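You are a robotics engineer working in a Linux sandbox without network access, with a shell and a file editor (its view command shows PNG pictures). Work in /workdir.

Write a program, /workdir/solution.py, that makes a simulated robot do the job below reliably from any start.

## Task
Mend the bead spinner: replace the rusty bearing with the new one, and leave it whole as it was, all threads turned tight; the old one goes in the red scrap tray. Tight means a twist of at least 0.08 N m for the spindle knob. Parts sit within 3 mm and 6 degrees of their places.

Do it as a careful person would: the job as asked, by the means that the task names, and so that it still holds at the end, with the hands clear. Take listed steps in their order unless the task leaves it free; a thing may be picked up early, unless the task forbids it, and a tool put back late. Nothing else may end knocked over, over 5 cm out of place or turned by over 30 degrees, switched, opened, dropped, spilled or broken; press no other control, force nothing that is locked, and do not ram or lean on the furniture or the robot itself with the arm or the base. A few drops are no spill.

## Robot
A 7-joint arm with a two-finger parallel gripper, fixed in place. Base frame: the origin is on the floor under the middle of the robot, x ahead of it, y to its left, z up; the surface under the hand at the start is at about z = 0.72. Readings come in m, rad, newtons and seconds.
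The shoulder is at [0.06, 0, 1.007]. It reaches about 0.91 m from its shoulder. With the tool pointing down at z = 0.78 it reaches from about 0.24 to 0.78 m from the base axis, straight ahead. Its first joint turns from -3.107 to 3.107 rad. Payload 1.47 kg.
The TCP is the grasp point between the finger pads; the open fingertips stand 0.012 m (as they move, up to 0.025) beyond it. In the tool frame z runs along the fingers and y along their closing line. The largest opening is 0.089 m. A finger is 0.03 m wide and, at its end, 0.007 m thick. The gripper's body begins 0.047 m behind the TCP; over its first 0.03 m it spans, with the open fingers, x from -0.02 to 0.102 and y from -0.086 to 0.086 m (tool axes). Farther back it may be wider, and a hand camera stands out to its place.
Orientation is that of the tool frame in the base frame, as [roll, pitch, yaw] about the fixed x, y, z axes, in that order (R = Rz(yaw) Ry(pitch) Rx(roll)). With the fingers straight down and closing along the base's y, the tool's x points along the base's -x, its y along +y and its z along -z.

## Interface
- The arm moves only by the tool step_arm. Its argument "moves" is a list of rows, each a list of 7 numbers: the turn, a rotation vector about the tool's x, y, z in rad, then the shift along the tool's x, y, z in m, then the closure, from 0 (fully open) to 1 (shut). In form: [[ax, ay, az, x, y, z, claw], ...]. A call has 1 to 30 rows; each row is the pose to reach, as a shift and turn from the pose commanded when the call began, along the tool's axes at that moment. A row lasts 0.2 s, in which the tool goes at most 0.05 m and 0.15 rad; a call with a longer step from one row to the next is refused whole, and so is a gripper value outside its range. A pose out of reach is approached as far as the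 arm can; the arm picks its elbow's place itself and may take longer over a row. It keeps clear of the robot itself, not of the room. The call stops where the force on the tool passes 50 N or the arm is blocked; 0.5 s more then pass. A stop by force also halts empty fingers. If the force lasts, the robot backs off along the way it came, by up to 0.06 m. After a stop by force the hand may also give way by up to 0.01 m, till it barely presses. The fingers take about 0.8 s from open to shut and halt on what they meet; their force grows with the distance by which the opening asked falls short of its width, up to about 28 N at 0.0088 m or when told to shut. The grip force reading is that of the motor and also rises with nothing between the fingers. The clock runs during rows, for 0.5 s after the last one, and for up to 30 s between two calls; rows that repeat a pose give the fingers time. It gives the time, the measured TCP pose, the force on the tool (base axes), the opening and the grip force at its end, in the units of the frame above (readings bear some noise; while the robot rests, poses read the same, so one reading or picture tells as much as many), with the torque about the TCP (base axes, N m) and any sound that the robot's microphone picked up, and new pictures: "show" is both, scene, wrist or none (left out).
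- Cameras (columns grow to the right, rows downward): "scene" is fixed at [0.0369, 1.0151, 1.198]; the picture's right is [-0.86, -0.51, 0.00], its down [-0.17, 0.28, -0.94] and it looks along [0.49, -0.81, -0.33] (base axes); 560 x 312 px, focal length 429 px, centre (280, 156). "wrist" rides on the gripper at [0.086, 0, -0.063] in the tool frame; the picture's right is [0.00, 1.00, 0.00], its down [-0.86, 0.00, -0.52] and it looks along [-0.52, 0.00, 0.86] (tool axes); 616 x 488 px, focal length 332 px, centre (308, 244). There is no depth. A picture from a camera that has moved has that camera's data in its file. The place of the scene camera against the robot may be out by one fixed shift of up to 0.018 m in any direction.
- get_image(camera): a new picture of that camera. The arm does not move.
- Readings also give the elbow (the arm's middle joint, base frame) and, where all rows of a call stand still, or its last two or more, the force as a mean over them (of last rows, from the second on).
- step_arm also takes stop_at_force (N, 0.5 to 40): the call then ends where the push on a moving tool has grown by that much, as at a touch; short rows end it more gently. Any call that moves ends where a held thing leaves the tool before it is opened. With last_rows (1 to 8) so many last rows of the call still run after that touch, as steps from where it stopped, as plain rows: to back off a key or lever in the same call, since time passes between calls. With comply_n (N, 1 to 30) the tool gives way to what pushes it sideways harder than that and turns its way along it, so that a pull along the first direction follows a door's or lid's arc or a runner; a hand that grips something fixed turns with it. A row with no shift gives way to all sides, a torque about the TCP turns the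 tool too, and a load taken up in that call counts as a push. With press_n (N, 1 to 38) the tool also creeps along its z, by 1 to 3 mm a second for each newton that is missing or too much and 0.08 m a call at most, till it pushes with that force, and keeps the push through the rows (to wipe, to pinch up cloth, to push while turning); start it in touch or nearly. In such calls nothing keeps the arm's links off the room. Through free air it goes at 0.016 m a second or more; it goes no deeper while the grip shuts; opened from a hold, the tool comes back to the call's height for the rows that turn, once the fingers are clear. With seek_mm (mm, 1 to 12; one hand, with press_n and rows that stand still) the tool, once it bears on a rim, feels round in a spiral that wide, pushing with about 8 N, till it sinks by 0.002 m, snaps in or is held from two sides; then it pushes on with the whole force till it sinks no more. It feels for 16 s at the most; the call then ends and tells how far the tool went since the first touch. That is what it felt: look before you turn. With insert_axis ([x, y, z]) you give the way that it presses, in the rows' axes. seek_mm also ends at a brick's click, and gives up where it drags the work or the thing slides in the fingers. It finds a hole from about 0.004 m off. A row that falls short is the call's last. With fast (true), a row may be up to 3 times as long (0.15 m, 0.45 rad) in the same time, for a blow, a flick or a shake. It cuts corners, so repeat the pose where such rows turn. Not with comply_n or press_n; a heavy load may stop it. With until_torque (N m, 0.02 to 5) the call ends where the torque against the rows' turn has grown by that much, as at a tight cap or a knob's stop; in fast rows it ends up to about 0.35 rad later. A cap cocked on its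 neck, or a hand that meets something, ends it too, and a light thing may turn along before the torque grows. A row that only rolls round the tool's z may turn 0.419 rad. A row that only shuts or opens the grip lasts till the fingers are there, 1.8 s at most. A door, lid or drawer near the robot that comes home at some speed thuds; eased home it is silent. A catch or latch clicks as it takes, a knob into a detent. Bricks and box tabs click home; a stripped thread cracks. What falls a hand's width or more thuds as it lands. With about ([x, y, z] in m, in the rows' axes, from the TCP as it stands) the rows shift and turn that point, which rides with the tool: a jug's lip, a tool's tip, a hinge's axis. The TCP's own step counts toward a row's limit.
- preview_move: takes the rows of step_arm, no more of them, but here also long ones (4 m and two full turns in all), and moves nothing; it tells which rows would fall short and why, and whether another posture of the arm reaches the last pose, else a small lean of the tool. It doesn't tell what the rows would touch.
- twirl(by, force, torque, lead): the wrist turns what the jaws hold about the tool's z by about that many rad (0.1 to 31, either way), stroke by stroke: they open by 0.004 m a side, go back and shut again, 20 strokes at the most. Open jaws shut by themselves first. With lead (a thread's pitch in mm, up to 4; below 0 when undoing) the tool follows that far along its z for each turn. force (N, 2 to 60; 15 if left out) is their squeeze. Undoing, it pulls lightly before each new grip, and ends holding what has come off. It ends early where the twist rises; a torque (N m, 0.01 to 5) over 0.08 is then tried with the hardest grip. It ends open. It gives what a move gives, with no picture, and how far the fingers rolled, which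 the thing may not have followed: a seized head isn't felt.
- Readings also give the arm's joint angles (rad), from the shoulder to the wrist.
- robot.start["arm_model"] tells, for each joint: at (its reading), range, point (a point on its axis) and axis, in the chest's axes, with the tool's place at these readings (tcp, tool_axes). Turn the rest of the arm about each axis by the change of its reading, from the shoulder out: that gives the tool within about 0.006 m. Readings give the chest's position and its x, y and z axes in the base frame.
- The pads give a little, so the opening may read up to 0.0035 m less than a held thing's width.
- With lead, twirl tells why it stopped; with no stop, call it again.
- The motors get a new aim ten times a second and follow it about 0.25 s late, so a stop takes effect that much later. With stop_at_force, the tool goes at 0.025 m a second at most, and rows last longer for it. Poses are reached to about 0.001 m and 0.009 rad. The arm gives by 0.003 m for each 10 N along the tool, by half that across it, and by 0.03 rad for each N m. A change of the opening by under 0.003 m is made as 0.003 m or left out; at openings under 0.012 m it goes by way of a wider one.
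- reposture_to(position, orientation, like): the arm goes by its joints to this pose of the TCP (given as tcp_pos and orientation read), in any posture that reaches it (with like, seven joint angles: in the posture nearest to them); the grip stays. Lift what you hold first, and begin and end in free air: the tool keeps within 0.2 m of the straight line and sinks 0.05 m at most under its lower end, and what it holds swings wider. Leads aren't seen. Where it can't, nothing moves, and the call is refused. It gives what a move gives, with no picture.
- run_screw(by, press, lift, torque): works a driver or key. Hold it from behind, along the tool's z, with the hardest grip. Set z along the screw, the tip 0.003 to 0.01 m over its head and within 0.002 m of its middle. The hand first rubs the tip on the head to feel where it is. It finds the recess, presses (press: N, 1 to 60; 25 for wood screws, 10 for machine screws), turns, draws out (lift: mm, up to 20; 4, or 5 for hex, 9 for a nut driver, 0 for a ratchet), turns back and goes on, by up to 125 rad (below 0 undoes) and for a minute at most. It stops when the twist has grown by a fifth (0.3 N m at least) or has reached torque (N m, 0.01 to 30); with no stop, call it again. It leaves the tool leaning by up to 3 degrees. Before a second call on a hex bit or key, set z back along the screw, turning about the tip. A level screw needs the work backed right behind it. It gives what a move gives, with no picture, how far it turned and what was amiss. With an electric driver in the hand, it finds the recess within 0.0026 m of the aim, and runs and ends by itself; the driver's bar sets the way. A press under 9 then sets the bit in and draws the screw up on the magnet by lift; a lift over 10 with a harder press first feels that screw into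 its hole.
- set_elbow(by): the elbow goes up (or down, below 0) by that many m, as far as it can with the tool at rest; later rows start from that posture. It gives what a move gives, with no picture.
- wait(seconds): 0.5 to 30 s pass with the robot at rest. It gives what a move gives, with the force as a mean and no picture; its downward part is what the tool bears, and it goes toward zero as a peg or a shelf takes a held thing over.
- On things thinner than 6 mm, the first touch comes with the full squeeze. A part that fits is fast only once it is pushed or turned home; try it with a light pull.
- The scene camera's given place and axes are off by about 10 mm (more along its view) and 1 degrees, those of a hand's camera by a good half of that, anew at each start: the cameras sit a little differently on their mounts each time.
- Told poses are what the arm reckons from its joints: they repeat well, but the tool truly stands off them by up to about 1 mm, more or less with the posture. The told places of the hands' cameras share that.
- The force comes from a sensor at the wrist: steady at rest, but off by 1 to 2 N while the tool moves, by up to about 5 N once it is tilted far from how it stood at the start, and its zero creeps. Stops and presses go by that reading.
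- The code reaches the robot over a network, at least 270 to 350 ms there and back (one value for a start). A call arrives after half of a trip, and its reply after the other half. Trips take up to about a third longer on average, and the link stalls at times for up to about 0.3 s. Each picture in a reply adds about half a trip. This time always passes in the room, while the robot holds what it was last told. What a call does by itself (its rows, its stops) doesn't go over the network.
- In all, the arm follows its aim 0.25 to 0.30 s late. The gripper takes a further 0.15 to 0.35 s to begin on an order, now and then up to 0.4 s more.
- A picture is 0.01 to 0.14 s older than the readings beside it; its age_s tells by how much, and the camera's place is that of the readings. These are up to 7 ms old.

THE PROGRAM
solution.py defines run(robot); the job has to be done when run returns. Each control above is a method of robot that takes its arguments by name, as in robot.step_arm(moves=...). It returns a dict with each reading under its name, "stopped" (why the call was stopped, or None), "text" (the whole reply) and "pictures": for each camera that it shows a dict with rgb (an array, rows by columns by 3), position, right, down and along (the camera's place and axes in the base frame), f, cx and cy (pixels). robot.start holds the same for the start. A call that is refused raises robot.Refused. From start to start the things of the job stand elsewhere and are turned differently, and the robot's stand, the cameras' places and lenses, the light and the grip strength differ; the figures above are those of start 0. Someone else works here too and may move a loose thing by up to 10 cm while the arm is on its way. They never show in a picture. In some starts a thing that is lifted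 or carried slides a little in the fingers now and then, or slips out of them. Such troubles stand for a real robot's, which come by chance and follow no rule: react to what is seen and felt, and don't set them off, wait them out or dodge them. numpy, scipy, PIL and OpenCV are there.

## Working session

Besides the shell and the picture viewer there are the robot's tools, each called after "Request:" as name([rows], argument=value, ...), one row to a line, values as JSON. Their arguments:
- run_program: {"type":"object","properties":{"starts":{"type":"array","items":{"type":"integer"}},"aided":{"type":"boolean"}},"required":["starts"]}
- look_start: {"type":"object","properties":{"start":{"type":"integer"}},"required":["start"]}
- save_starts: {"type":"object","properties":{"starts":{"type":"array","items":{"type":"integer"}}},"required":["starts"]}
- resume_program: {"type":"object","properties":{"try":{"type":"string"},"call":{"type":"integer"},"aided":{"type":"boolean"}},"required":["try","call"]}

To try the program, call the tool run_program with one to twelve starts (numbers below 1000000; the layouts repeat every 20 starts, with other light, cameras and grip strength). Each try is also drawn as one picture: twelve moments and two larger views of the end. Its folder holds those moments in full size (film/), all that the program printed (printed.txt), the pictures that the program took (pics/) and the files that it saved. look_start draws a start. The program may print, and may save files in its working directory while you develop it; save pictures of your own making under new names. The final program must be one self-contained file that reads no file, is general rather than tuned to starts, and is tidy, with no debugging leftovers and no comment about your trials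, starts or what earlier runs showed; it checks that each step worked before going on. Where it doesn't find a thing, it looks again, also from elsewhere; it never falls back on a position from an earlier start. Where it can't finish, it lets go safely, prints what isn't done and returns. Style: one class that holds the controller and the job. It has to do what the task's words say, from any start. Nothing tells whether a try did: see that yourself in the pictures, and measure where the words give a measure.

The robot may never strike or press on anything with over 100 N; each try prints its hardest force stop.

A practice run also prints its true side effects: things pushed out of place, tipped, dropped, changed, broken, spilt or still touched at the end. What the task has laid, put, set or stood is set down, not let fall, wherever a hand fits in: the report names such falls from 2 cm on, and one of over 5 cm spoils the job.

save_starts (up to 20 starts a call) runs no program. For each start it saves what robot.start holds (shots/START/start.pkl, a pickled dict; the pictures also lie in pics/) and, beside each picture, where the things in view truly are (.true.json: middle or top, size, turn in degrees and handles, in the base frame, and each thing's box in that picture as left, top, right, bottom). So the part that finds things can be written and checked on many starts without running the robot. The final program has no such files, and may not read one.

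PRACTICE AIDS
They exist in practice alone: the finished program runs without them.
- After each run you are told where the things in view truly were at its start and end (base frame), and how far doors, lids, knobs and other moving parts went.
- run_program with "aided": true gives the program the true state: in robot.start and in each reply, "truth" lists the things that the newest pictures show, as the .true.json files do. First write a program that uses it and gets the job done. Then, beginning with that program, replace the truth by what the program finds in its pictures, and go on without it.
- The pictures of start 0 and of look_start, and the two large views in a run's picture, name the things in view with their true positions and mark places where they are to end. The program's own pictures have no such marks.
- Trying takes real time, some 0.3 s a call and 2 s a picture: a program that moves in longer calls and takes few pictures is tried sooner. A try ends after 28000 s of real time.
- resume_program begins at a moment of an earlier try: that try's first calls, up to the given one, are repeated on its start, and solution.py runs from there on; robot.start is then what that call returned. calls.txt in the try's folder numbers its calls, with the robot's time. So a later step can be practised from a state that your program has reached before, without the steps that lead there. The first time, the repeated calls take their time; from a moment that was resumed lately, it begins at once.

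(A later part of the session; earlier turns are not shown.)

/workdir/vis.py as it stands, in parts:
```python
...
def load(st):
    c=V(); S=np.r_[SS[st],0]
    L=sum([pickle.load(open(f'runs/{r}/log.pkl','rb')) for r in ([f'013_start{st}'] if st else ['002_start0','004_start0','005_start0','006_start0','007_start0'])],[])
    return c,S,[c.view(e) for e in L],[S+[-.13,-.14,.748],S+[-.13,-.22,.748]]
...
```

```bash
cd /workdir; for s in 0 1 2 3 4 5 7 8 9 10 11 12; do echo "=== $s"; grep -E '!!|left the|False|None|Stopped|mended' runs/016_start$s/printed.txt | grep -v 'detect foot' | cut -c1-170 | head -40; done
```

```text
=== 0
 375.5 #104   !! HOLD old bearing true-believed [-2.3  0.1  1.6] tilt 24 z 0.895 w 0.0277
 379.2 #107   !! HOLD old bearing true-believed [-0.8 -0.3 -0. ] tilt 1 z 0.895 w 0.0277
 387.1 #111   !! HOLD old bearing true-believed [ 0.6 -0.2  1.4] tilt 0 z 0.753 w 0.0374
 539.8 #196  !! HOLD sleeve true-believed [0.7 1.6 0.8] tilt 0 z 0.842 w 0.0281
 559.5 #206    !! HOLD knob true-believed [-0.1 -0.6  2.8] tilt 1 z 0.896 w 0.0218
 562.4 #207    !! HOLD knob true-believed [-0.3 -0.9  4.5] tilt 0 z 0.893 w 0.0215
 570.6 #213    !! TRUE new bearing moved [0.485 0.264 0.779] -> [0.482 0.262 0.779] tilt 0 yaw -113.0
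 570.6 #213    !! TRUE bowl moved [0.485 0.264 0.806] -> [0.482 0.262 0.806] tilt 0 yaw -89.0
 570.6 #213    !! TRUE foot moved [0.485 0.264 0.806] -> [0.482 0.263 0.806] tilt 0 yaw -90.0
 575.7 #217    !! HOLD knob true-believed [0.6 0.1 5.5] tilt 1 z 0.875 w 0.0215
 585.7 #224    !! TRUE new bearing moved [0.483 0.262 0.779] -> [0.48  0.261 0.779] tilt 0 yaw -113.0
 585.7 #224    !! TRUE sleeve moved [0.482 0.263 0.842] -> [0.48  0.261 0.842] tilt 0 yaw -91.0
 585.7 #224    !! TRUE foot moved [0.482 0.263 0.806] -> [0.48  0.261 0.806] tilt 0 yaw -90.0
 645.2 #266   < thread_on knob False w 0.0316 T [-0.12, -0.03, -0.02]
 645.2 #266  < screw_on knob False w 0.0316 T [-0.12, -0.03, -0.02]
The spinner is mended.
=== 1
 302.4 #74   !! HOLD sleeve true-believed [-0.6  0.1 -2.4] tilt 0 z 0.903 w 0.0179
 372.8 #104   !! HOLD old bearing true-believed [-1.5 -0.1  0.7] tilt 23 z 0.894 w 0.0276
 377.9 #108   !! HOLD old bearing true-believed [ 0.9  0.4 -0.3] tilt 1 z 0.894 w 0.0276
 638.6 #215   !! HOLD knob true-believed [-0.2 -0.5  1.4] tilt 0 z 0.869 w 0.0328
The spinner is mended.
=== 2
 371.9 #106   !! HOLD old bearing true-believed [-3.   0.   2.4] tilt 23 z 0.902 w 0.0276
 375.8 #109   !! HOLD old bearing true-believed [-0.2 -0.2  1.5] tilt 0 z 0.893 w 0.0276
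 511.5 #190    !! HOLD new bearing true-believed [ 2.6 -1.  -2. ] tilt 0 z 0.749 w 0.0377
 513.2 #191  < thread_on new bearing False w 0.0377 T [-0.1, -0.01, -0.01]
 567.8 #223   !! HOLD new bearing true-believed [-2.2 -0.1  2.9] tilt 2 z 0.862 w 0.0276
 593.1 #237  !! HOLD new bearing true-believed [-1.1 -0.8  2.8] tilt 0 z 0.779 w 0.0377
 616.9 #250   !! HOLD bowl true-believed [-3.  -1.5  1. ] tilt 0 z 0.907 w 0.0221
 620.3 #252   !! HOLD bowl true-believed [-1.7 -0.4  0.8] tilt 0 z 0.895 w 0.0221
 631.8 #259   !! HOLD bowl true-believed [-2.4  0.1  0.8] tilt 2 z 0.878 w 0.0221
 641.3 #265   !! HOLD bowl true-believed [-2.5  0.   0.1] tilt 0 z 0.878 w 0.0221
 795.2 #314   !! HOLD knob true-believed [ 0.4 -0.3  0.2] tilt 0 z 0.87 w 0.0324
The spinner is mended.
=== 3
  25.2 #16  < calibrate False w 0.0889 T [0.17, 0.0, 0.0]
 299.4 #78   !! HOLD knob true-believed [0.2 0.5 2.5] tilt 1 z 0.893 w 0.0217
 401.0 #122   !! HOLD old bearing true-believed [-2.6 -0.4  1.3] tilt 23 z 0.894 w 0.0281
 404.9 #125   !! HOLD old bearing true-believed [-0.3  0.5  0.5] tilt 0 z 0.894 w 0.0281
 413.2 #129   !! HOLD old bearing true-believed [ 0.9 -0.2  1.5] tilt 0 z 0.753 w 0.0376
 479.7 #164   !! HOLD bowl true-believed [ -0.1  -3.7 108.1] tilt 0 z 0.765 w 0.0
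 479.7 #164   stop stopped in row 6: the held thing left the tool; the commanded pose is  z 0.9001 F [-0.3, 0.1, 0.2]
 487.1 #169  < thread_on bowl False w 0.0319 T [-0.02, -0.09, -0.01]
 489.6 #171   pic 30 detect bowl 0.01 None  cpu 0.0 q [-0.   0.4  0.5  2.  -0.2  0.8 -1. ]
 489.6 #171   pic 30 detect bowl 0.12 None  cpu 0.1 q [-0.   0.4  0.5  2.  -0.2  0.8 -1. ]
 533.9 #195   !! HOLD bowl true-believed [-1.1  0.2  0.3] tilt 3 z 0.876 w 0.022
 543.5 #201   !! HOLD bowl true-believed [-0.9 -0.2  0.1] tilt 0 z 0.878 w 0.022
 567.7 #215  !! HOLD bowl true-believed [-0.8  0.2  2.1] tilt 0 z 0.806 w 0.0319
 630.0 #248    !! HOLD knob true-believed [ 0.7 -0.8  1.1] tilt 1 z 0.882 w 0.0217
 632.6 #249    !! HOLD knob true-believed [-0.2  0.1  0.1] tilt 0 z 0.873 w 0.0217
The spinner is mended.
=== 4
 370.7 #103   !! HOLD old bearing true-believed [-3.1  0.3  1.6] tilt 24 z 0.896 w 0.0281
 374.4 #106   !! HOLD old bearing true-believed [-0.9 -0.1  0.7] tilt 1 z 0.895 w 0.0281
 382.8 #110   !! HOLD old bearing true-believed [0.6 0.5 1.4] tilt 0 z 0.753 w 0.0375
 432.3 #136  !! HOLD new bearing true-believed [-0.7  0.8  1.9] tilt 0 z 0.779 w 0.0375
The spinner is mended.
=== 5
 362.2 #104   !! HOLD old bearing true-believed [-2.2  0.2  1.3] tilt 24 z 0.9 w 0.0281
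 364.5 #106   !! HOLD old bearing true-believed [-0.2 -0.2  0.2] tilt 0 z 0.894 w 0.0281
 372.4 #110   !! HOLD old bearing true-believed [-0.4 -0.6  2. ] tilt 0 z 0.753 w 0.0377
 460.0 #157   !! TRUE sleeve moved [ 0.514 -0.026  0.759] -> [0.513 0.023 0.76 ] tilt 6 yaw -102.0
 460.0 #158   !! TRUE sleeve moved [0.513 0.023 0.76 ] -> [0.513 0.058 0.759] tilt 0 yaw -87.0
 460.0 #158   pic 22 detect sleeve 0.01 None  cpu 0.0 q [-0.4  0.2  0.3  2.3 -0.1  0.7 -1.6]
 460.0 #158   pic 22 detect sleeve 0.12 None  cpu 0.2 q [-0.4  0.2  0.3  2.3 -0.1  0.7 -1.6]
 580.5 #233  < thread_on sleeve False w 0.0275 T [-0.1, 0.09, 0.01]
The spinner is mended.
=== 7
 292.6 #66   !! HOLD knob true-believed [-0.4 -0.9 -0.1] tilt 1 z 0.758 w 0.0215
 388.7 #108   !! HOLD old bearing true-believed [-2.6 -0.1  1.9] tilt 23 z 0.893 w 0.0278
 392.4 #111   !! HOLD old bearing true-believed [-0.4 -0.   1.6] tilt 0 z 0.894 w 0.0278
 400.5 #115   !! HOLD old bearing true-believed [ 1.  -0.9  2.8] tilt 0 z 0.753 w 0.0377
 557.9 #201  !! HOLD sleeve true-believed [-1.   1.2  0.7] tilt 0 z 0.842 w 0.0281
 580.6 #212    !! HOLD knob true-believed [-1.  -0.3  6.1] tilt 0 z 0.893 w 0.0215
 604.2 #229    !! TRUE bowl moved [0.484 0.313 0.806] -> [0.482 0.311 0.806] tilt 0 yaw -89.0
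 604.2 #229    !! HOLD knob true-believed [-0.7 -0.4  6.7] tilt 2 z 0.889 w 0.0215
 619.0 #240    !! HOLD knob true-believed [-1.  -0.1  6. ] tilt 0 z 0.873 w 0.0215
 620.7 #241    !! TRUE new bearing moved [0.482 0.311 0.779] -> [0.479 0.31  0.779] tilt 0 yaw -110.0
 620.7 #241    !! TRUE bowl moved [0.482 0.311 0.806] -> [0.479 0.31  0.806] tilt 0 yaw -89.0
 620.7 #241    !! TRUE sleeve moved [0.482 0.311 0.842] -> [0.479 0.31  0.842] tilt 0 yaw -89.0
 620.7 #241    !! TRUE foot moved [0.482 0.311 0.806] -> [0.479 0.31  0.806] tilt 0 yaw -89.0
 660.7 #268     !! HOLD knob true-believed [-0.5 -1.  15.2] tilt 0 z 0.752 w 0.0
 664.6 #270    < park knob False w 0.0318 T [0.15, -0.05, 0.01]
 664.6 #270   < thread_on knob False w 0.0318 T [0.15, -0.05, 0.01]
 664.6 #270  < screw_on knob False w 0.0318 T [0.15, -0.05, 0.01]
 671.4 #274   pic 39 detect knob 0.01 None  cpu 0.0 q [-0.   0.5  0.7  2.  -0.4  0.8 -0.7]
 678.0 #278   pic 40 detect knob 0.01 None  cpu 0.0 q [-0.1  0.2  0.7  2.3 -0.2  0.7 -0.6]
 678.0 #278   pic 40 detect knob 0.12 None  cpu 0.2 q [-0.1  0.2  0.7  2.3 -0.2  0.7 -0.6]
 707.4 #291    !! HOLD knob true-believed [ 20.9  70.1 146.2] tilt 0 z 0.752 w 0.0
 707.4 #291    !! SOUND ['heard: thud']
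 707.4 #291    stop stopped in row 7: the held thing left the tool; the commanded pose is  z 0.9168 F [-0.1, -1.1, 0.0]
 715.4 #296   < thread_on knob False w 0.0318 T [0.16, -0.04, 0.02]
 715.4 #296  < screw_on knob False w 0.0318 T [0.16, -0.04, 0.02]
 717.9 #298   pic 44 detect knob 0.01 None  cpu 0.0 q [ 0.5  0.4  0.1  2.  -0.1  0.8 -0.9]
 724.4 #302   pic 45 detect knob 0.01 None  cpu 0.0 q [ 0.5  0.1  0.1  2.3 -0.   0.7 -0.7]
 724.4 #302   pic 45 detect knob 0.12 None  cpu 0.2 q [ 0.5  0.1  0.1  2.3 -0.   0.7 -0.7]
 755.9 #316    !! HOLD knob true-believed [-0.7  0.5  2.9] tilt 1 z 0.895 w 0.0215
The spinner is mended.
=== 8
 366.4 #103   !! HOLD old bearing true-believed [-0.2  0.5 -0.7] tilt 24 z 0.896 w 0.0276
 368.7 #105   !! HOLD old bearing true-believed [ 2.4  0.3 -1.6] tilt 0 z 0.894 w 0.0276
 457.7 #153    !! HOLD bowl true-believed [-8.8  0.3 -0.6] tilt 21 z 1.061 w 0.0219
 468.1 #160    !! HOLD bowl true-believed [-8.7  1.9 -1.8] tilt 20 z 1.062 w 0.0219
Stopped: could not find the foot. Not done: put the bowl back; put the sleeve back; screw the knob tight.
 470.1 #161  !! HOLD bowl true-believed [-232.3  -36.2  229.6] tilt 18 z 0.768 w 0.0321
 470.1 #161  !! SOUND ['heard: thud, thud']
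=== 9
 373.0 #106   !! HOLD old bearing true-believed [-3.6 -0.4  2.3] tilt 24 z 0.895 w 0.0275
 376.7 #109   !! HOLD old bearing true-believed [-1.4 -0.7  1.8] tilt 1 z 0.894 w 0.0275
 385.4 #113   !! HOLD old bearing true-believed [-1.  -1.2  3.4] tilt 0 z 0.753 w 0.0376
 456.4 #150   !! HOLD bowl true-believed [-2.3  0.4  2.3] tilt 1 z 0.906 w 0.0216
 511.6 #178   !! TRUE knob moved [0.481 0.025 0.752] -> [0.55  0.017 0.752] tilt 0 yaw 152.0
 511.6 #179   pic 24 detect knob 0.01 None  cpu 0.0 q [-0.4  0.1  0.5  2.4 -0.1  0.7 -1.5]
 530.9 #189    !! HOLD knob true-believed [-1.3  0.6  2.9] tilt 1 z 0.895 w 0.0216
 542.7 #196    !! TRUE bowl moved [0.535 0.264 0.806] -> [0.532 0.263 0.806] tilt 0 yaw -100.0
 542.7 #196    !! TRUE sleeve moved [0.535 0.264 0.842] -> [0.532 0.263 0.842] tilt 0 yaw -90.0
 559.8 #208    !! TRUE new bearing moved [0.533 0.263 0.779] -> [0.53  0.262 0.779] tilt 0 yaw -110.0
 559.8 #208    !! TRUE foot moved [0.533 0.263 0.806] -> [0.53  0.262 0.806] tilt 0 yaw -90.0
 624.3 #250   < thread_on knob False w 0.0317 T [0.03, 0.03, -0.01]
 624.3 #250  < screw_on knob False w 0.0317 T [0.03, 0.03, -0.01]
 712.9 #265   !! HOLD knob true-believed [-0.9 -1.   1.8] tilt 0 z 0.869 w 0.0328
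The spinner is mended.
=== 10
 370.9 #104   !! HOLD old bearing true-believed [-0.7  0.5  3.5] tilt 24 z 0.891 w 0.0281
 374.7 #107   !! HOLD old bearing true-believed [ 1.8 -0.5  3.2] tilt 0 z 0.89 w 0.0281
The spinner is mended.
=== 11
 379.1 #107   !! HOLD old bearing true-believed [-2.3  0.1  1.3] tilt 23 z 0.898 w 0.0281
 381.5 #109   !! HOLD old bearing true-believed [0.2 0.6 0.4] tilt 1 z 0.894 w 0.0281
 389.4 #113   !! HOLD old bearing true-believed [ 1.7 -0.6  1.6] tilt 0 z 0.753 w 0.0377
 467.4 #154    !! HOLD bowl true-believed [-8.3 -0.2 -0.7] tilt 20 z 1.065 w 0.022
Stopped: could not find the foot. Not done: put the bowl back; put the sleeve back; screw the knob tight.
 480.1 #162  !! HOLD bowl true-believed [-229.7   26.7  240.2] tilt 4 z 0.764 w 0.0319
 480.1 #162  !! SOUND ['heard: thud']
=== 12
 261.0 #60   !! HOLD knob true-believed [-0.9  1.  -0.3] tilt 0 z 0.895 w 0.0215
 264.1 #61   !! HOLD knob true-believed [-0.4  0.6  2.6] tilt 0 z 0.896 w 0.0215
 364.2 #106   !! HOLD old bearing true-believed [-1.4 -0.6  0.5] tilt 24 z 0.893 w 0.0278
 368.0 #109   !! HOLD old bearing true-believed [-0.2 -0.  -0.7] tilt 0 z 0.893 w 0.0278
 442.7 #151   !! HOLD new bearing true-believed [5.4 0.2 8.3] tilt 4 z 0.862 w 0.0274
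 463.5 #163   !! HOLD new bearing true-believed [3.5 0.7 8.5] tilt 0 z 0.78 w 0.0274
 476.3 #169   !! HOLD new bearing true-believed [3.6 0.6 8.7] tilt 4 z 0.862 w 0.0274
 478.1 #170   !! HOLD new bearing true-believed [57.6 -1.  97.5] tilt 0 z 0.779 w 0.0
 483.3 #174  < thread_on new bearing False w 0.0381 T [0.07, -0.03, 0.02]
 494.8 #181   pic 28 detect new bearing 0.01 None  cpu 0.0 q [ 0.5  0.6  0.4  1.7 -0.8  1.2 -0.9]
 494.8 #181   pic 28 detect new bearing 0.12 None  cpu 0.1 q [ 0.5  0.6  0.4  1.7 -0.8  1.2 -0.9]
 502.9 #185    pic 29 detect new bearing 0.33 None  cpu 0.5 q [ 0.3  0.4  0.3  1.2  0.1  1.9 -2.5]
 514.7 #191   < rest_height new bearing (False, np.float64(0.7441008184732743)) w 0.0888 T [0.11, -0.05, 0.08]
 514.7 #191  < pick_up new bearing False w 0.0888 T [0.11, -0.05, 0.08]
 544.3 #208   !! TRUE old bearing moved [0.545 0.515 0.753] -> [0.545 0.516 0.765] tilt 0 yaw -54.0
 546.5 #209   !! TRUE old bearing moved [0.545 0.516 0.765] -> [0.545 0.515 0.891] tilt 0 yaw -54.0
 546.5 #209   !! HOLD new bearing true-believed [   7.8 -192.1  127.7] tilt 0 z 0.779 w 0.0278
 549.1 #210   !! TRUE old bearing moved [0.545 0.515 0.891] -> [0.536 0.313 0.893] tilt 0 yaw -90.0
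 549.1 #210   !! HOLD new bearing true-believed [61.6 -0.4 97. ] tilt 0 z 0.779 w 0.0278
 550.4 #211   !! HOLD new bearing true-believed [60.1  2.  95.2] tilt 0 z 0.779 w 0.0278
 552.1 #213   !! TRUE old bearing moved [0.535 0.313 0.891] -> [0.535 0.313 0.887] tilt 1 yaw -90.0
 552.1 #213   !! HOLD new bearing true-believed [57.8  0.8 91.8] tilt 0 z 0.779 w 0.0278
 553.6 #214   !! TRUE old bearing moved [0.535 0.313 0.887] -> [0.535 0.313 0.879] tilt 1 yaw -90.0
 553.6 #214   !! HOLD new bearing true-believed [53.5  0.8 85. ] tilt 0 z 0.779 w 0.0278
 559.4 #215   !! TRUE old bearing moved [0.535 0.313 0.879] -> [0.535 0.313 0.79 ] tilt 0 yaw -91.0
 559.4 #215   !! HOLD new bearing true-believed [ 6.2  0.6 10. ] tilt 0 z 0.779 w 0.0278
 563.9 #216   !! TRUE old bearing moved [0.535 0.313 0.79 ] -> [0.536 0.314 0.891] tilt 0 yaw -91.0
 563.9 #216   !! HOLD new bearing true-believed [59.7 -0.8 95.2] tilt 0 z 0.779 w 0.0278
 565.1 #217   !! HOLD new bearing true-believed [59.9  1.6 95.7] tilt 0 z 0.779 w 0.0278
 566.9 #219   !! TRUE old bearing moved [0.535 0.313 0.892] -> [0.535 0.314 0.887] tilt 0 yaw -90.0
 566.9 #219   !! HOLD new bearing true-believed [57.2  0.1 91.3] tilt 0 z 0.779 w 0.0278
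 568.4 #220   !! TRUE old bearing moved [0.535 0.314 0.887] -> [0.536 0.315 0.88 ] tilt 0 yaw -90.0
 568.4 #220   !! HOLD new bearing true-believed [53.1 -0.8 86.1] tilt 0 z 0.779 w 0.0278
 570.6 #221   !! TRUE old bearing moved [0.536 0.315 0.88 ] -> [0.535 0.314 0.862] tilt 0 yaw -90.0
 570.6 #221   !! HOLD new bearing true-believed [43.9 -0.4 71.4] tilt 0 z 0.779 w 0.0278
 572.7 #222   !! TRUE old bearing moved [0.535 0.314 0.862] -> [0.535 0.315 0.891] tilt 1 yaw -90.0
 572.7 #222   !! HOLD new bearing true-believed [58.7  0.1 95.8] tilt 0 z 0.779 w 0.0278
 574.0 #223   !! HOLD new bearing true-believed [60.6  0.3 94.9] tilt 0 z 0.779 w 0.0278
 575.8 #225   !! TRUE old bearing moved [0.535 0.313 0.891] -> [0.535 0.311 0.887] tilt 0 yaw -90.0
 575.8 #225   !! HOLD new bearing true-believed [59.1  1.6 90.5] tilt 0 z 0.779 w 0.0278
```

```bash
cd /workdir; sed -n '/^ 5[5-9][0-9]\.[0-9] /,$p' runs/016_start7/printed.txt | cut -c1-190 | head -120
```

```text
 556.4 #200   stop stopped in row 8: the force on the tool changed by as much as was aske z 0.8633 F [1.3, -0.9, 0.3]
 557.9 #201  !! HOLD sleeve true-believed [-1.   1.2  0.7] tilt 0 z 0.842 w 0.0281
 559.8 #202  > pick_up knob
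 564.7 #205   pic 29 detect knob 0.01 [0.4303 0.0753 0.7447] err [0.3 0.3 1.2] cpu 0.0 q [-0.4 -0.1  0.6  2.6  0.1  0.6 -1.4]
 564.7 #205   > clamp knob
 575.4 #210   HOLD knob true-believed [-0.1 -0.2  0.1] tilt 0 z 0.765 w 0.0215
 575.4 #210  > screw_on knob
 575.4 #210   > thread_on knob
 580.6 #212    !! HOLD knob true-believed [-1.  -0.3  6.1] tilt 0 z 0.893 w 0.0215
 581.9 #214    pic 30 detect foot 0.01 [0.4848 0.3148 0.7447] err [-0.2  0.8  0.7] cpu 0.0 q [-0.1  0.3  0.8  1.9 -0.3  1.  -0.7]
 587.1 #217    stop stopped in row 4: the force on the tool changed by as much as was aske z 0.8975 F [-0.3, -0.6, 0.1]
 588.8 #219    pic 31 detect foot 0.01 [0.4834 0.3134 0.7447] err [0.4 0.4 0.7] cpu 0.0 q [-0.1  0.3  0.8  1.9 -0.3  1.  -0.7]
 594.0 #222    stop stopped in row 4: the force on the tool changed by as much as was aske z 0.8998 F [-0.3, -1.0, -0.7]
 597.0 #225    pic 32 detect foot 0.01 [0.4835 0.3133 0.7447] err [0.5 0.3 0.7] cpu 0.0 q [-0.1  0.3  0.8  1.9 -0.3  1.  -0.7]
 602.5 #228    stop stopped in row 5: the force on the tool changed by as much as was aske z 0.8977 F [-1.0, 1.7, 0.0]
 604.2 #229    !! TRUE bowl moved [0.484 0.313 0.806] -> [0.482 0.311 0.806] tilt 0 yaw -89.0
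 604.2 #229    !! HOLD knob true-believed [-0.7 -0.4  6.7] tilt 2 z 0.889 w 0.0215
 605.6 #231    pic 33 detect foot 0.01 [0.4823 0.3117 0.7447] err [0.3 0.7 0.7] cpu 0.0 q [-0.1  0.3  0.8  1.9 -0.3  1.  -0.7]
 610.5 #234    stop stopped in row 3: the force on the tool changed by as much as was aske z 0.9007 F [-0.6, -0.9, -0.1]
 613.5 #237    pic 34 detect foot 0.01 [0.4824 0.3117 0.7447] err [0.4 0.7 0.7] cpu 0.0 q [-0.1  0.3  0.8  1.9 -0.3  1.  -0.7]
 619.0 #240    !! HOLD knob true-believed [-1.  -0.1  6. ] tilt 0 z 0.873 w 0.0215
 619.0 #240    stop stopped in row 5: the force on the tool changed by as much as was aske z 0.8976 F [1.4, -0.4, -0.3]
 620.7 #241    !! TRUE new bearing moved [0.482 0.311 0.779] -> [0.479 0.31  0.779] tilt 0 yaw -110.0
 620.7 #241    !! TRUE bowl moved [0.482 0.311 0.806] -> [0.479 0.31  0.806] tilt 0 yaw -89.0
 620.7 #241    !! TRUE sleeve moved [0.482 0.311 0.842] -> [0.479 0.31  0.842] tilt 0 yaw -89.0
 620.7 #241    !! TRUE foot moved [0.482 0.311 0.806] -> [0.479 0.31  0.806] tilt 0 yaw -89.0
 621.9 #243    pic 35 detect foot 0.01 [0.4792 0.311  0.7447] err [0.2 1.  0.7] cpu 0.0 q [-0.1  0.3  0.8  1.9 -0.3  1.  -0.7]
 627.0 #246    stop stopped in row 3: the force on the tool changed by as much as was aske z 0.9018 F [-0.4, -0.9, 0.4]
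 630.0 #249    pic 36 detect foot 0.01 [0.4793 0.311  0.7447] err [0.3 1.  0.7] cpu 0.0 q [-0.1  0.3  0.8  1.9 -0.3  1.  -0.7]
 635.3 #252    stop stopped in row 2: the force on the tool changed by as much as was aske z 0.9017 F [-0.3, -1.0, 0.2]
 638.3 #255    pic 37 detect foot 0.01 [0.4792 0.3108 0.7447] err [0.2 0.8 0.7] cpu 0.0 q [-0.1  0.3  0.8  1.9 -0.3  1.  -0.7]
 643.3 #258    stop stopped in row 3: the force on the tool changed by as much as was aske z 0.9018 F [-0.2, -1.3, 0.3]
 646.3 #261    pic 38 detect foot 0.01 [0.4793 0.3106 0.7447] err [0.3 0.6 0.7] cpu 0.0 q [-0.1  0.3  0.8  1.9 -0.3  1.  -0.8]
 651.5 #264    stop stopped in row 3: the force on the tool changed by as much as was aske z 0.9017 F [-0.3, -1.3, 0.3]
 653.1 #265    > park knob
 660.7 #268     !! HOLD knob true-believed [-0.5 -1.  15.2] tilt 0 z 0.752 w 0.0
 660.7 #268     stop stopped in row 7: the force on the tool changed by as much as was aske z 0.7858 F [-0.4, 0.0, 5.6]
 664.6 #270    < park knob False w 0.0318 T [0.15, -0.05, 0.01]
 664.6 #270   < thread_on knob False w 0.0318 T [0.15, -0.05, 0.01]
 664.6 #270  < screw_on knob False w 0.0318 T [0.15, -0.05, 0.01]
 664.6 #270  > pick_up knob
 671.4 #274   pic 39 detect knob 0.01 None  cpu 0.0 q [-0.   0.5  0.7  2.  -0.4  0.8 -0.7]
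 671.4 #274   pic 39 detect knob 0.12 [0.4239 0.2599 0.7447] err [ -8.1 183.9   1.2] cpu 0.3 q [-0.   0.5  0.7  2.  -0.4  0.8 -0.7]
 678.0 #278   pic 40 detect knob 0.01 None  cpu 0.0 q [-0.1  0.2  0.7  2.3 -0.2  0.7 -0.6]
 678.0 #278   pic 40 detect knob 0.12 None  cpu 0.2 q [-0.1  0.2  0.7  2.3 -0.2  0.7 -0.6]
 678.0 #278   > search knob
 686.8 #282    pic 41 detect knob 0.33 [0.4324 0.0758 0.7447] err [ 0.4 -0.2  1.2] cpu 0.6 q [ 0.6  0.2  0.   1.4  0.2  1.8 -2.5]
 693.7 #285   pic 42 detect knob 0.01 [0.4322 0.0764 0.7447] err [0.2 0.4 1.2] cpu 0.0 q [ 0.3 -0.1 -0.1  2.6 -0.   0.6 -1.4]
 693.7 #285   > clamp knob
 705.0 #290   HOLD knob true-believed [-0.2  0.   1. ] tilt 0 z 0.764 w 0.0215
 705.0 #290  > screw_on knob
 705.0 #290   > thread_on knob
 707.4 #291    !! HOLD knob true-believed [ 20.9  70.1 146.2] tilt 0 z 0.752 w 0.0
 707.4 #291    !! SOUND ['heard: thud']
 707.4 #291    stop stopped in row 7: the held thing left the tool; the commanded pose is  z 0.9168 F [-0.1, -1.1, 0.0]
 711.4 #294    pic 43 detect foot 0.01 [0.4795 0.3112 0.7447] err [0.5 1.2 0.7] cpu 0.0 q [ 0.5  0.2  0.1  1.9 -0.   1.  -0.9]
 715.4 #296   < thread_on knob False w 0.0318 T [0.16, -0.04, 0.02]
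 715.4 #296  < screw_on knob False w 0.0318 T [0.16, -0.04, 0.02]
 715.4 #296  > pick_up knob
 717.9 #298   pic 44 detect knob 0.01 None  cpu 0.0 q [ 0.5  0.4  0.1  2.  -0.1  0.8 -0.9]
 717.9 #298   pic 44 detect knob 0.12 [0.4236 0.2596 0.7447] err [-78.4 162.6   1.2] cpu 0.2 q [ 0.5  0.4  0.1  2.  -0.1  0.8 -0.9]
 724.4 #302   pic 45 detect knob 0.01 None  cpu 0.0 q [ 0.5  0.1  0.1  2.3 -0.   0.7 -0.7]
 724.4 #302   pic 45 detect knob 0.12 None  cpu 0.2 q [ 0.5  0.1  0.1  2.3 -0.   0.7 -0.7]
 724.4 #302   > search knob
 732.6 #306    pic 46 detect knob 0.33 [0.5033 0.0963 0.7447] err [ 1.3 -0.7  1.2] cpu 0.5 q [ 0.5  0.2  0.1  1.4  0.2  1.8 -2.5]
 739.6 #309   pic 47 detect knob 0.01 [0.5022 0.098  0.7447] err [0.2 1.  1.2] cpu 0.0 q [ 0.3  0.2 -0.1  2.3  0.   0.7 -1.4]
 739.6 #309   > clamp knob
 750.9 #314   HOLD knob true-believed [-0.5 -0.5  0.3] tilt 0 z 0.765 w 0.0215
 750.9 #314  > screw_on knob
 750.9 #314   > thread_on knob
 755.9 #316    !! HOLD knob true-believed [-0.7  0.5  2.9] tilt 1 z 0.895 w 0.0215
 757.4 #318    pic 48 detect foot 0.01 [0.4796 0.3115 0.7447] err [0.6 1.5 0.7] cpu 0.0 q [ 0.6  0.2  0.1  1.9 -0.   1.  -0.9]
 763.3 #321    stop stopped in row 8: the force on the tool changed by as much as was aske z 0.8938 F [-0.4, -1.5, -0.1]
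 826.4 #322   rolled 19.373 z 0.8917 w 0.0329 T [0.21, -0.03, 0.01]
 833.6 #327   pic 49 detect foot 0.01 [0.4793 0.3114 0.7447] err [0.3 0.4 0.7] cpu 0.0 q [ 0.4  0.2  0.3  1.9 -0.1  1.  -0.9]
 833.6 #327   > clamp knob
 910.8 #332   HOLD knob true-believed [-0.2 -0.   0.6] tilt 0 z 0.867 w 0.0326
 910.8 #332   stop the twist at the wrist rose to the torque asked for z 0.8861 F [0.4, -1.3, -0.4]
 910.8 #332   rolled 18.047 z 0.8861 w 0.0326 T [0.2, 0.05, 0.0]
 916.9 #337   pic 50 detect foot 0.01 [0.4793 0.3111 0.7447] err [0.3 0.1 0.7] cpu 0.0 q [ 0.3  0.2  0.4  1.9 -0.1  1.  -0.9]
 916.9 #337   > clamp knob
 924.4 #341   > tighten
 925.5 #342    HOLD knob true-believed [-0.2 -0.2  0.2] tilt 0 z 0.867 w 0.0215
 925.5 #342   < tighten True w 0.0215 T [0.22, 0.07, 0.15]
The spinner is mended.
 930.6 #346  END {'new bearing': ([0.479, 0.311, 0.779], 0, -110.0), 'bowl': ([0.479, 0.311, 0.806], 0, -89.0), 'sleeve': ([0.479, 0.311, 0.842], 0, -88.0), 'knob': ([0.479, 0.311, 0.867], 0
```

```bash
cd /workdir; awk '$1>385 && $1<545' runs/016_start12/printed.txt | cut -c1-190 | head -80; ls runs/016_start12; head -30 runs/016_start3/printed.txt | cut -c1-200
```

```text
 388.4 #121   pic 17 detect new bearing 0.01 [0.4042 0.4535 0.7441] err [-0.8 -0.5 -3.4] cpu 0.0 q [ 0.1  0.3  0.8  2.2  0.1  0.4 -0.9]
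 395.9 #125   pic 18 detect new bearing 0.01 [0.4102 0.4504 0.7441] err [ 5.2 -3.6 -3.4] cpu 0.0 q [ 0.7  0.7  0.6  1.7 -0.9  1.3 -0.8]
 397.6 #127   pic 19 detect new bearing 0.01 [0.4087 0.4511 0.7441] err [ 3.7 -2.9 -3.4] cpu 0.0 q [ 0.7  0.7  0.6  1.7 -0.9  1.3 -0.9]
 397.6 #127   > rest_height new bearing
 397.6 #127   < rest_height new bearing (np.True_, np.float64(0.7481008184732743)) w 0.0455 T [0.1, -0.02, 0.06]
 397.6 #127   pic 19 detect new bearing 0.012 [0.4045 0.4545 0.7481] err [-0.5  0.5  0.6] cpu 0.0 q [ 0.7  0.7  0.6  1.7 -0.9  1.3 -0.9]
 397.6 #127   > clamp new bearing
 408.0 #132   HOLD new bearing true-believed [ 4.1 -0.2  8. ] tilt 0 z 0.757 w 0.0274
 408.0 #132  > thread_on new bearing
 414.1 #136   pic 20 detect foot 0.01 [0.5348 0.3137 0.7441] err [-0.2 -0.3  0.1] cpu 0.0 q [ 0.4  0.5  0.5  1.6 -0.8  1.4 -1. ]
 423.4 #139   stop stopped in row 24: the force on the tool changed by as much as was ask z 0.811 F [-0.5, 0.3, 0.7]
 429.3 #142   pic 21 detect foot 0.01 [0.535  0.3135 0.7441] err [-0.  -0.5  0.1] cpu 0.0 q [ 0.4  0.5  0.5  1.6 -0.8  1.3 -1. ]
 434.3 #145   stop stopped in row 5: the force on the tool changed by as much as was aske z 0.894 F [-0.7, -1.3, 0.0]
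 437.5 #148   pic 22 detect foot 0.01 [0.535  0.3136 0.7441] err [ 0.  -0.4  0.1] cpu 0.0 q [ 0.4  0.5  0.5  1.6 -0.8  1.4 -1. ]
 442.7 #151   !! HOLD new bearing true-believed [5.4 0.2 8.3] tilt 4 z 0.862 w 0.0274
 442.7 #151   stop stopped in row 5: the force on the tool changed by as much as was aske z 0.8942 F [-0.5, 0.9, -0.9]
 445.8 #154   pic 23 detect foot 0.01 [0.5347 0.3134 0.7441] err [-0.3 -0.6  0.1] cpu 0.0 q [ 0.4  0.5  0.5  1.6 -0.8  1.3 -1. ]
 451.2 #157   stop stopped in row 5: the force on the tool changed by as much as was aske z 0.8941 F [-1.4, 0.7, 0.7]
 454.3 #160   pic 24 detect foot 0.01 [0.5345 0.3132 0.7441] err [-0.5 -0.8  0.1] cpu 0.0 q [ 0.4  0.5  0.5  1.6 -0.8  1.3 -1. ]
 463.5 #163   !! HOLD new bearing true-believed [3.5 0.7 8.5] tilt 0 z 0.78 w 0.0274
 463.5 #163   stop stopped in row 24: the force on the tool changed by as much as was ask z 0.8113 F [1.0, 0.1, 1.0]
 470.3 #166   pic 25 detect foot 0.01 [0.5342 0.3135 0.7441] err [-0.8 -0.5  0.1] cpu 0.0 q [ 0.4  0.5  0.5  1.6 -0.8  1.3 -1. ]
 476.3 #169   !! HOLD new bearing true-believed [3.6 0.6 8.7] tilt 4 z 0.862 w 0.0274
 476.3 #169   stop stopped in row 4: the force on the tool changed by as much as was aske z 0.8936 F [-0.4, -2.0, -0.4]
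 478.1 #170   !! HOLD new bearing true-believed [57.6 -1.  97.5] tilt 0 z 0.779 w 0.0
 479.4 #172   pic 26 detect foot 0.01 [0.5346 0.3132 0.7441] err [-0.4 -0.8  0.1] cpu 0.0 q [ 0.4  0.5  0.5  1.6 -0.8  1.3 -1. ]
 483.3 #174  < thread_on new bearing False w 0.0381 T [0.07, -0.03, 0.02]
 483.3 #174  > pick_up new bearing
 487.8 #177   pic 27 detect new bearing 0.01 [0.5359 0.3097 0.7441] err [  0.9  -4.3 -29.4] cpu 0.0 q [-0.1  0.4  0.6  2.   0.3  0.6 -1.3]
 494.8 #181   pic 28 detect new bearing 0.01 None  cpu 0.0 q [ 0.5  0.6  0.4  1.7 -0.8  1.2 -0.9]
 494.8 #181   pic 28 detect new bearing 0.12 None  cpu 0.1 q [ 0.5  0.6  0.4  1.7 -0.8  1.2 -0.9]
 494.8 #181   > search new bearing
 502.9 #185    pic 29 detect new bearing 0.33 None  cpu 0.5 q [ 0.3  0.4  0.3  1.2  0.1  1.9 -2.5]
 508.8 #188    pic 30 detect new bearing 0.33 [0.5448 0.5154 0.7441] err [  9.8 201.4 -29.4] cpu 0.5 q [ 0.6  0.9  0.3  0.4  0.   2.1 -1.7]
 514.7 #191   pic 31 detect new bearing 0.01 [0.5496 0.5137 0.7441] err [ 14.6 199.7 -29.4] cpu 0.0 q [ 0.9  0.9  0.1  1.2 -0.7  1.  -1.4]
 514.7 #191   > rest_height new bearing
 514.7 #191   < rest_height new bearing (False, np.float64(0.7441008184732743)) w 0.0888 T [0.11, -0.05, 0.08]
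 514.7 #191   pic 31 detect new bearing 0.012 [0.5496 0.5137 0.7441] err [ 14.6 199.7 -29.4] cpu 0.0 q [ 0.9  0.9  0.1  1.2 -0.7  1.  -1.4]
 514.7 #191  < pick_up new bearing False w 0.0888 T [0.11, -0.05, 0.08]
 514.7 #191  > pick_up new bearing
 522.4 #195   pic 32 detect new bearing 0.01 [0.5436 0.5148 0.7441] err [  8.6 200.8 -29.4] cpu 0.0 q [ 0.5  0.7  0.3  1.5  0.1  0.7 -1. ]
 524.2 #197   pic 33 detect new bearing 0.01 [0.5437 0.5151 0.7441] err [  8.7 201.1 -29.4] cpu 0.0 q [ 0.5  0.7  0.3  1.5  0.1  0.7 -1. ]
 531.8 #201   pic 34 detect new bearing 0.01 [0.55   0.5133 0.7441] err [ 15.  199.3 -29.4] cpu 0.0 q [ 0.9  0.9  0.1  1.2 -0.7  1.  -1.4]
 533.7 #203   pic 35 detect new bearing 0.01 [0.5492 0.5137 0.7441] err [ 14.2 199.7 -29.4] cpu 0.0 q [ 0.9  0.9  0.1  1.2 -0.7  1.  -1.4]
 533.7 #203   > rest_height new bearing
 533.7 #203   < rest_height new bearing (np.True_, np.float64(0.7481008184732743)) w 0.0462 T [0.07, -0.02, 0.05]
 533.7 #203   pic 35 detect new bearing 0.012 [0.5441 0.5157 0.7481] err [  9.1 201.7 -25.4] cpu 0.0 q [ 0.9  0.9  0.1  1.2 -0.7  1.  -1.4]
 533.7 #203   > clamp new bearing
 544.3 #208   !! TRUE old bearing moved [0.545 0.515 0.753] -> [0.545 0.516 0.765] tilt 0 yaw -54.0
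 544.3 #208   HOLD new bearing true-believed [ -60.1 -192.2   20.9] tilt 0 z 0.779 w 0.0278
 544.3 #208  > thread_on new bearing
calls.txt
film
film.png
log.pkl
pics
printed.txt
solution.py
   0.0 #1  > find_board
   4.0 #4  > calibrate
  25.2 #16  < calibrate False w 0.0889 T [0.17, 0.0, 0.0]
  25.2 #16  eye [ 0.087  -0.0028 -0.0642] level 0.744 pegs [ 0.405  -0.0061  0.7497  0.4052  0.0742  0.7489]
  25.2 #16  > find_board
  38.3 #23  > calibrate
  59.8 #35   > touch_mat
  69.7 #39    stop stopped in row 10: the force on the tool changed by as much as was ask z 0.7695 F [-0.3, -0.1, 0.5]
  71.4 #40   felt [np.float64(0.7444999999999999)] seen 0.7437584229537667
  71.4 #40  < calibrate True w 0.0156 T [0.0, -0.03, -0.01]
  71.4 #40  eye [ 0.087  -0.0032 -0.0635] level 0.7444885863569636 pegs [ 0.4052 -0.0063  0.7485  0.4051  0.0743  0.7485]
  78.3 #44  > search foot tray new bearing
  81.8 #47   pic 16 detect foot 0.33 [0.5356 0.2141 0.7445] err [0.6 0.1 0.5] cpu 0.1 q [ 0.3  0.2  0.1  1.4  0.1  1.8 -2.7]
  81.8 #47   pic 16 detect tray 0.33 [0.5476 0.4161 0.7445] err [2.6 2.1 0.5] cpu 0.0 q [ 0.3  0.2  0.1  1.4  0.1  1.8 -2.7]
  81.8 #47   pic 16 detect new bearing 0.33 [0.4049 0.356  0.7445] err [-0.1  2.  -3. ] cpu 0.4 q [ 0.3  0.2  0.1  1.4  0.1  1.8 -2.7]
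  81.8 #47  > draw_off knob
  87.8 #50   pic 17 detect foot 0.01 [0.5351 0.2144 0.7445] err [0.1 0.4 0.5] cpu 0.0 q [ 0.4  0.2  0.   1.9  0.   1.  -1.2]
  87.8 #50   > clamp knob
 162.2 #55   HOLD knob true-believed [ 1.1 -0.   0.2] tilt 0 z 0.869 w 0.0327
 162.2 #55   rolled -14.137 z 0.8875 w 0.0327 T [0.0, -0.07, -0.01]
 168.2 #60   pic 18 detect foot 0.01 [0.5349 0.2144 0.7445] err [-0.1  0.4  0.5] cpu 0.0 q [ 0.2  0.2  0.2  1.9 -0.1  1.  -1.1]
 168.2 #60   > clamp knob
 249.1 #65   HOLD knob true-believed [0.6 0.1 0.1] tilt 0 z 0.872 w 0.0327
 249.1 #65   rolled -17.453 z 0.89 w 0.0327 T [0.02, -0.05, -0.01]
 256.5 #71   pic 19 detect foot 0.01 [0.5346 0.2144 0.7445] err [-0.4  0.4  0.5] cpu 0.0 q [ 0.1  0.2  0.3  1.9 -0.1  1.  -1.1]
 256.5 #71   > clamp knob
 295.8 #76   HOLD knob true-believed [-0.6  0.1  0.2] tilt 0 z 0.878 w 0.0217
 295.8 #76   stop it has come off its thread and is still held z 0.8959 F [-0.8, 0.1, -0.3]
 295.8 #76   rolled -8.029 z 0.8959 w 0.0217 T [0.0, -0.11, -0.01]
 299.4 #78   !! HOLD knob true-believed [0.2 0.5 2.5] tilt 1 z 0.893 w 0.0217
```

```bash
cd /workdir; for s in 1 4 5 10; do echo == $s; awk '/thread_on sleeve/{f=1} /pick_up knob/{f=0} f' runs/016_start$s/printed.txt | sed 's/the force on the tool changed by as much as was aske\?//; s/cpu.*//' | cut -c1-150 | head -28; done; tail -5 runs/016_start12/printed.txt | cut -c1-300; tail -3 runs/016_start12/calls.txt | cut -c1-300
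```

```text
== 1
 490.2 #165  > thread_on sleeve
 496.8 #169   pic 23 detect foot 0.01 [0.4347 0.1641 0.744 ] err [-0.3  0.1 -0. ] 
 502.6 #172   stop stopped in row 7:  z 0.8914 F [-1.1, -0.3, 0.4]
 506.2 #175   pic 24 detect foot 0.01 [0.4347 0.1646 0.744 ] err [-0.3  0.6 -0. ] 
 511.6 #178   stop stopped in row 4:  z 0.902 F [-0.2, 0.3, 0.0]
 514.9 #181   pic 25 detect foot 0.01 [0.4349 0.1641 0.744 ] err [-0.1  0.1 -0. ] 
 520.5 #184   stop stopped in row 7:  z 0.8926 F [-0.6, 0.5, 0.9]
 523.9 #187   pic 26 detect foot 0.01 [0.4346 0.1647 0.744 ] err [-0.4  0.7 -0. ] 
 529.8 #190   stop stopped in row 6:  z 0.8925 F [-1.0, 0.2, 0.5]
 533.2 #193   pic 27 detect foot 0.01 [0.4348 0.1646 0.744 ] err [-0.2  0.6 -0. ] 
 542.1 #197   stop stopped in row 6:  z 0.8625 F [2.2, -2.0, 0.5]
== 4
 487.0 #163  > thread_on sleeve
 493.6 #167   pic 23 detect foot 0.01 [0.4836 0.2143 0.7444] err [-1.4  0.3  0.4] 
 499.4 #170   stop stopped in row 7:  z 0.8924 F [0.5, -0.3, 0.3]
 502.8 #173   pic 24 detect foot 0.01 [0.4834 0.2144 0.7444] err [-1.6  0.4  0.4] 
 507.9 #176   stop stopped in row 4:  z 0.9027 F [0.1, -0.3, 0.6]
 511.1 #179   pic 25 detect foot 0.01 [0.4836 0.2146 0.7444] err [-1.4  0.6  0.4] 
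 520.0 #183   stop stopped in row 6:  z 0.8627 F [0.8, 0.3, 0.2]
== 5
 486.3 #170  > thread_on sleeve
 492.4 #174   pic 25 detect foot 0.01 [0.4853 0.2149 0.7444] err [0.3 0.9 0.4] 
 497.8 #177   stop stopped in row 7:  z 0.8922 F [-0.5, 0.2, 0.4]
 501.1 #180   pic 26 detect foot 0.01 [0.4853 0.2144 0.7444] err [0.3 0.4 0.4] 
 505.8 #183   stop stopped in row 4:  z 0.9016 F [-0.4, 0.4, -0.1]
 508.8 #186   pic 27 detect foot 0.01 [0.4855 0.2146 0.7444] err [0.5 0.6 0.4] 
 514.1 #189   stop stopped in row 7:  z 0.8919 F [-0.3, 0.6, 0.4]
 517.4 #192   pic 28 detect foot 0.01 [0.4851 0.2149 0.7444] err [0.1 0.9 0.4] 
 522.3 #195   stop stopped in row 4:  z 0.9015 F [0.1, 0.8, 0.0]
 525.3 #198   pic 29 detect foot 0.01 [0.485  0.2148 0.7444] err [-0.   0.8  0.4] 
 533.4 #202   stop stopped in row 5:  z 0.8645 F [1.6, 0.4, -1.2]
 537.6 #205   pic 30 detect foot 0.01 [0.4848 0.2147 0.7444] err [-0.2  0.7  0.4] 
 542.7 #208   stop stopped in row 4:  z 0.9026 F [-0.5, 0.4, 0.7]
 545.8 #211   pic 31 detect foot 0.01 [0.4851 0.2148 0.7444] err [0.1 0.8 0.4] 
 550.6 #214   stop stopped in row 5:  z 0.9015 F [-0.3, 1.4, 0.6]
 553.7 #217   pic 32 detect foot 0.01 [0.4851 0.2148 0.7444] err [0.1 0.8 0.4] 
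 558.4 #220   stop stopped in row 4:  z 0.903 F [-0.3, 0.4, 0.6]
 561.5 #223   pic 33 detect foot 0.01 [0.4847 0.2147 0.7444] err [-0.3  0.7  0.4] 
 566.4 #226   stop stopped in row 4:  z 0.9035 F [0.2, 0.5, 0.2]
 568.1 #227   > park sleeve
 577.5 #231    stop stopped in row 6:  z 0.7796 F [0.3, 0.8, 0.7]
 580.5 #233  < thread_on sleeve False w 0.0275 T [-0.1, 0.09, 0.01]
 580.5 #233  > pick_up sleeve
 581.7 #235   pic 34 detect sleeve 0.01 [ 0.5148 -0.0261  0.7444] err [ 0.8 -0.1  0.4] 
 581.7 #235   > clamp sleeve
 592.1 #240   HOLD sleeve true-believed [0.1 0.  0.9] tilt 0 z 0.771 w 0.0159
 592.1 #240  > thread_on sleeve
 598.4 #244   pic 35 detect foot 0.01 [0.4849 0.215  0.7444] err [-0.1  1.   0.4] 
== 10
 500.7 #175  > thread_on sleeve
 507.2 #179   pic 25 detect foot 0.01 [0.4351 0.1646 0.7445] err [0.1 0.6 0.5] 
 512.6 #182   stop stopped in row 7:  z 0.892 F [-0.8, 0.1, 0.5]
 516.0 #185   pic 26 detect foot 0.01 [0.4349 0.1647 0.7445] err [-0.1  0.7  0.5] 
 521.2 #188   stop stopped in row 4:  z 0.9025 F [-0.4, -0.2, 0.8]
 524.3 #191   pic 27 detect foot 0.01 [0.4351 0.1646 0.7445] err [0.1 0.6 0.5] 
 529.9 #194   stop stopped in row 7:  z 0.8923 F [-0.5, 0.2, 0.8]
 533.2 #197   pic 28 detect foot 0.01 [0.4351 0.1644 0.7445] err [0.1 0.4 0.5] 
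 538.2 #200   stop stopped in row 4:  z 0.9018 F [-1.0, -0.2, 0.7]
 541.4 #203   pic 29 detect foot 0.01 [0.4349 0.1645 0.7445] err [-0.1  0.5  0.5] 
 550.1 #207   stop stopped in row 7:  z 0.8629 F [3.7, 1.8, -1.3]
1051.4 #491    !! HOLD new bearing true-believed [-42.7 136.4  -1.9] tilt 0 z 0.779 w 0.0278
1052.8 #492    stop stopped in row 3: the force on the tool changed by as much as was aske z 0.7794 F [-0.1, -0.8, -0.1]
1055.9 #494  < thread_on new bearing False w 0.0377 T [0.12, -0.04, 0.03]
Stopped: the new bearing could not be handled. Not done: fit the new bearing; put the bowl back; put the sleeve back; screw the knob tight.
1058.9 #496  END {'new bearing': ([0.535, 0.313, 0.779], 0, -54.0), 'bowl': ([0.515, 0.169, 0.765], 0, -90.0), 'sleeve': ([0.566, 0.073, 0.759], 0, -90.0), 'knob': ([0.481, 0.073, 0.752], 0, 149.0), 'foot': ([0.534, 0.313, 0.806], 0, -90.0), 'tray': ([0.545, 0.514, 0.756], 0, -90.0), 'old bearing': 
493 1055.9 s step_arm
494 1058.9 s step_arm
495 1059.2 s get_image
```

```bash
cd /workdir; python3 - <<'E'
import pickle
for s in range(20):
    st=pickle.load(open(f'shots/{s}/start.pkl','rb')); print(s, st['tcp_pos'], [round(x,3) for x in st['joint angles']])
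E
```

```text
0 [0.4274, 0.1776, 1.0414] [1.319, -0.344, -0.747, 2.073, -0.237, 1.332, -2.482]
1 [0.3917, -0.0026, 1.1072] [1.414, -0.951, -0.787, 2.037, -0.637, 1.826, -2.44]
2 [0.3539, 0.2988, 1.0993] [0.747, -0.199, 0.04, 1.874, 0.009, 1.463, -2.356]
3 [0.4608, 0.0665, 1.0452] [1.536, -0.653, -1.042, 2.04, -0.555, 1.484, -2.489]
4 [0.3914, 0.363, 1.0494] [0.822, 0.042, 0.007, 1.756, 0.002, 1.346, -2.309]
5 [0.3709, 0.2451, 1.084] [0.759, -0.279, -0.079, 1.993, -0.023, 1.428, -2.456]
6 [0.089, 0.3501, 1.0882] [1.475, -0.429, 0.01, 2.11, 0.002, 1.459, -1.66]
7 [0.3907, -0.0291, 1.1177] [1.196, -0.833, -0.756, 2.018, -0.541, 1.766, -2.628]
8 [0.1348, 0.4127, 1.0355] [1.388, -0.199, 0.003, 2.056, 0.0, 1.288, -1.754]
9 [0.1344, 0.4779, 1.0971] [1.41, 0.023, 0.005, 1.642, 0.0, 1.477, -1.726]
10 [0.3902, 0.0078, 1.1069] [1.391, -0.918, -0.777, 2.049, -0.607, 1.796, -2.443]
11 [0.375, -0.1136, 1.0736] [-1.477, -0.778, 0.752, 2.161, 0.501, 1.6, 2.269]
12 [0.1014, 0.4268, 1.1119] [1.442, -0.157, 0.028, 1.796, 0.003, 1.504, -1.674]
13 [0.4561, -0.0926, 1.1212] [-0.77, -0.257, 0.454, 1.836, 0.112, 1.538, 2.81]
14 [0.4469, -0.1198, 1.0646] [-0.763, -0.276, 0.398, 2.023, 0.108, 1.375, 2.744]
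15 [0.2618, 0.438, 1.0851] [1.121, 0.014, 0.019, 1.686, 0.0, 1.442, -2.004]
16 [0.1527, 0.3932, 1.0846] [1.33, -0.251, 0.009, 1.967, 0.003, 1.426, -1.805]
17 [0.2823, 0.3649, 1.074] [1.014, -0.176, 0.009, 1.923, 0.002, 1.395, -2.121]
18 [0.3855, -0.0482, 1.0993] [-1.716, -1.096, 0.789, 2.049, 0.737, 1.925, 2.162]
19 [0.2892, 0.4148, 1.1163] [1.061, 0.0, 0.003, 1.614, 0.0, 1.529, -2.077]
```

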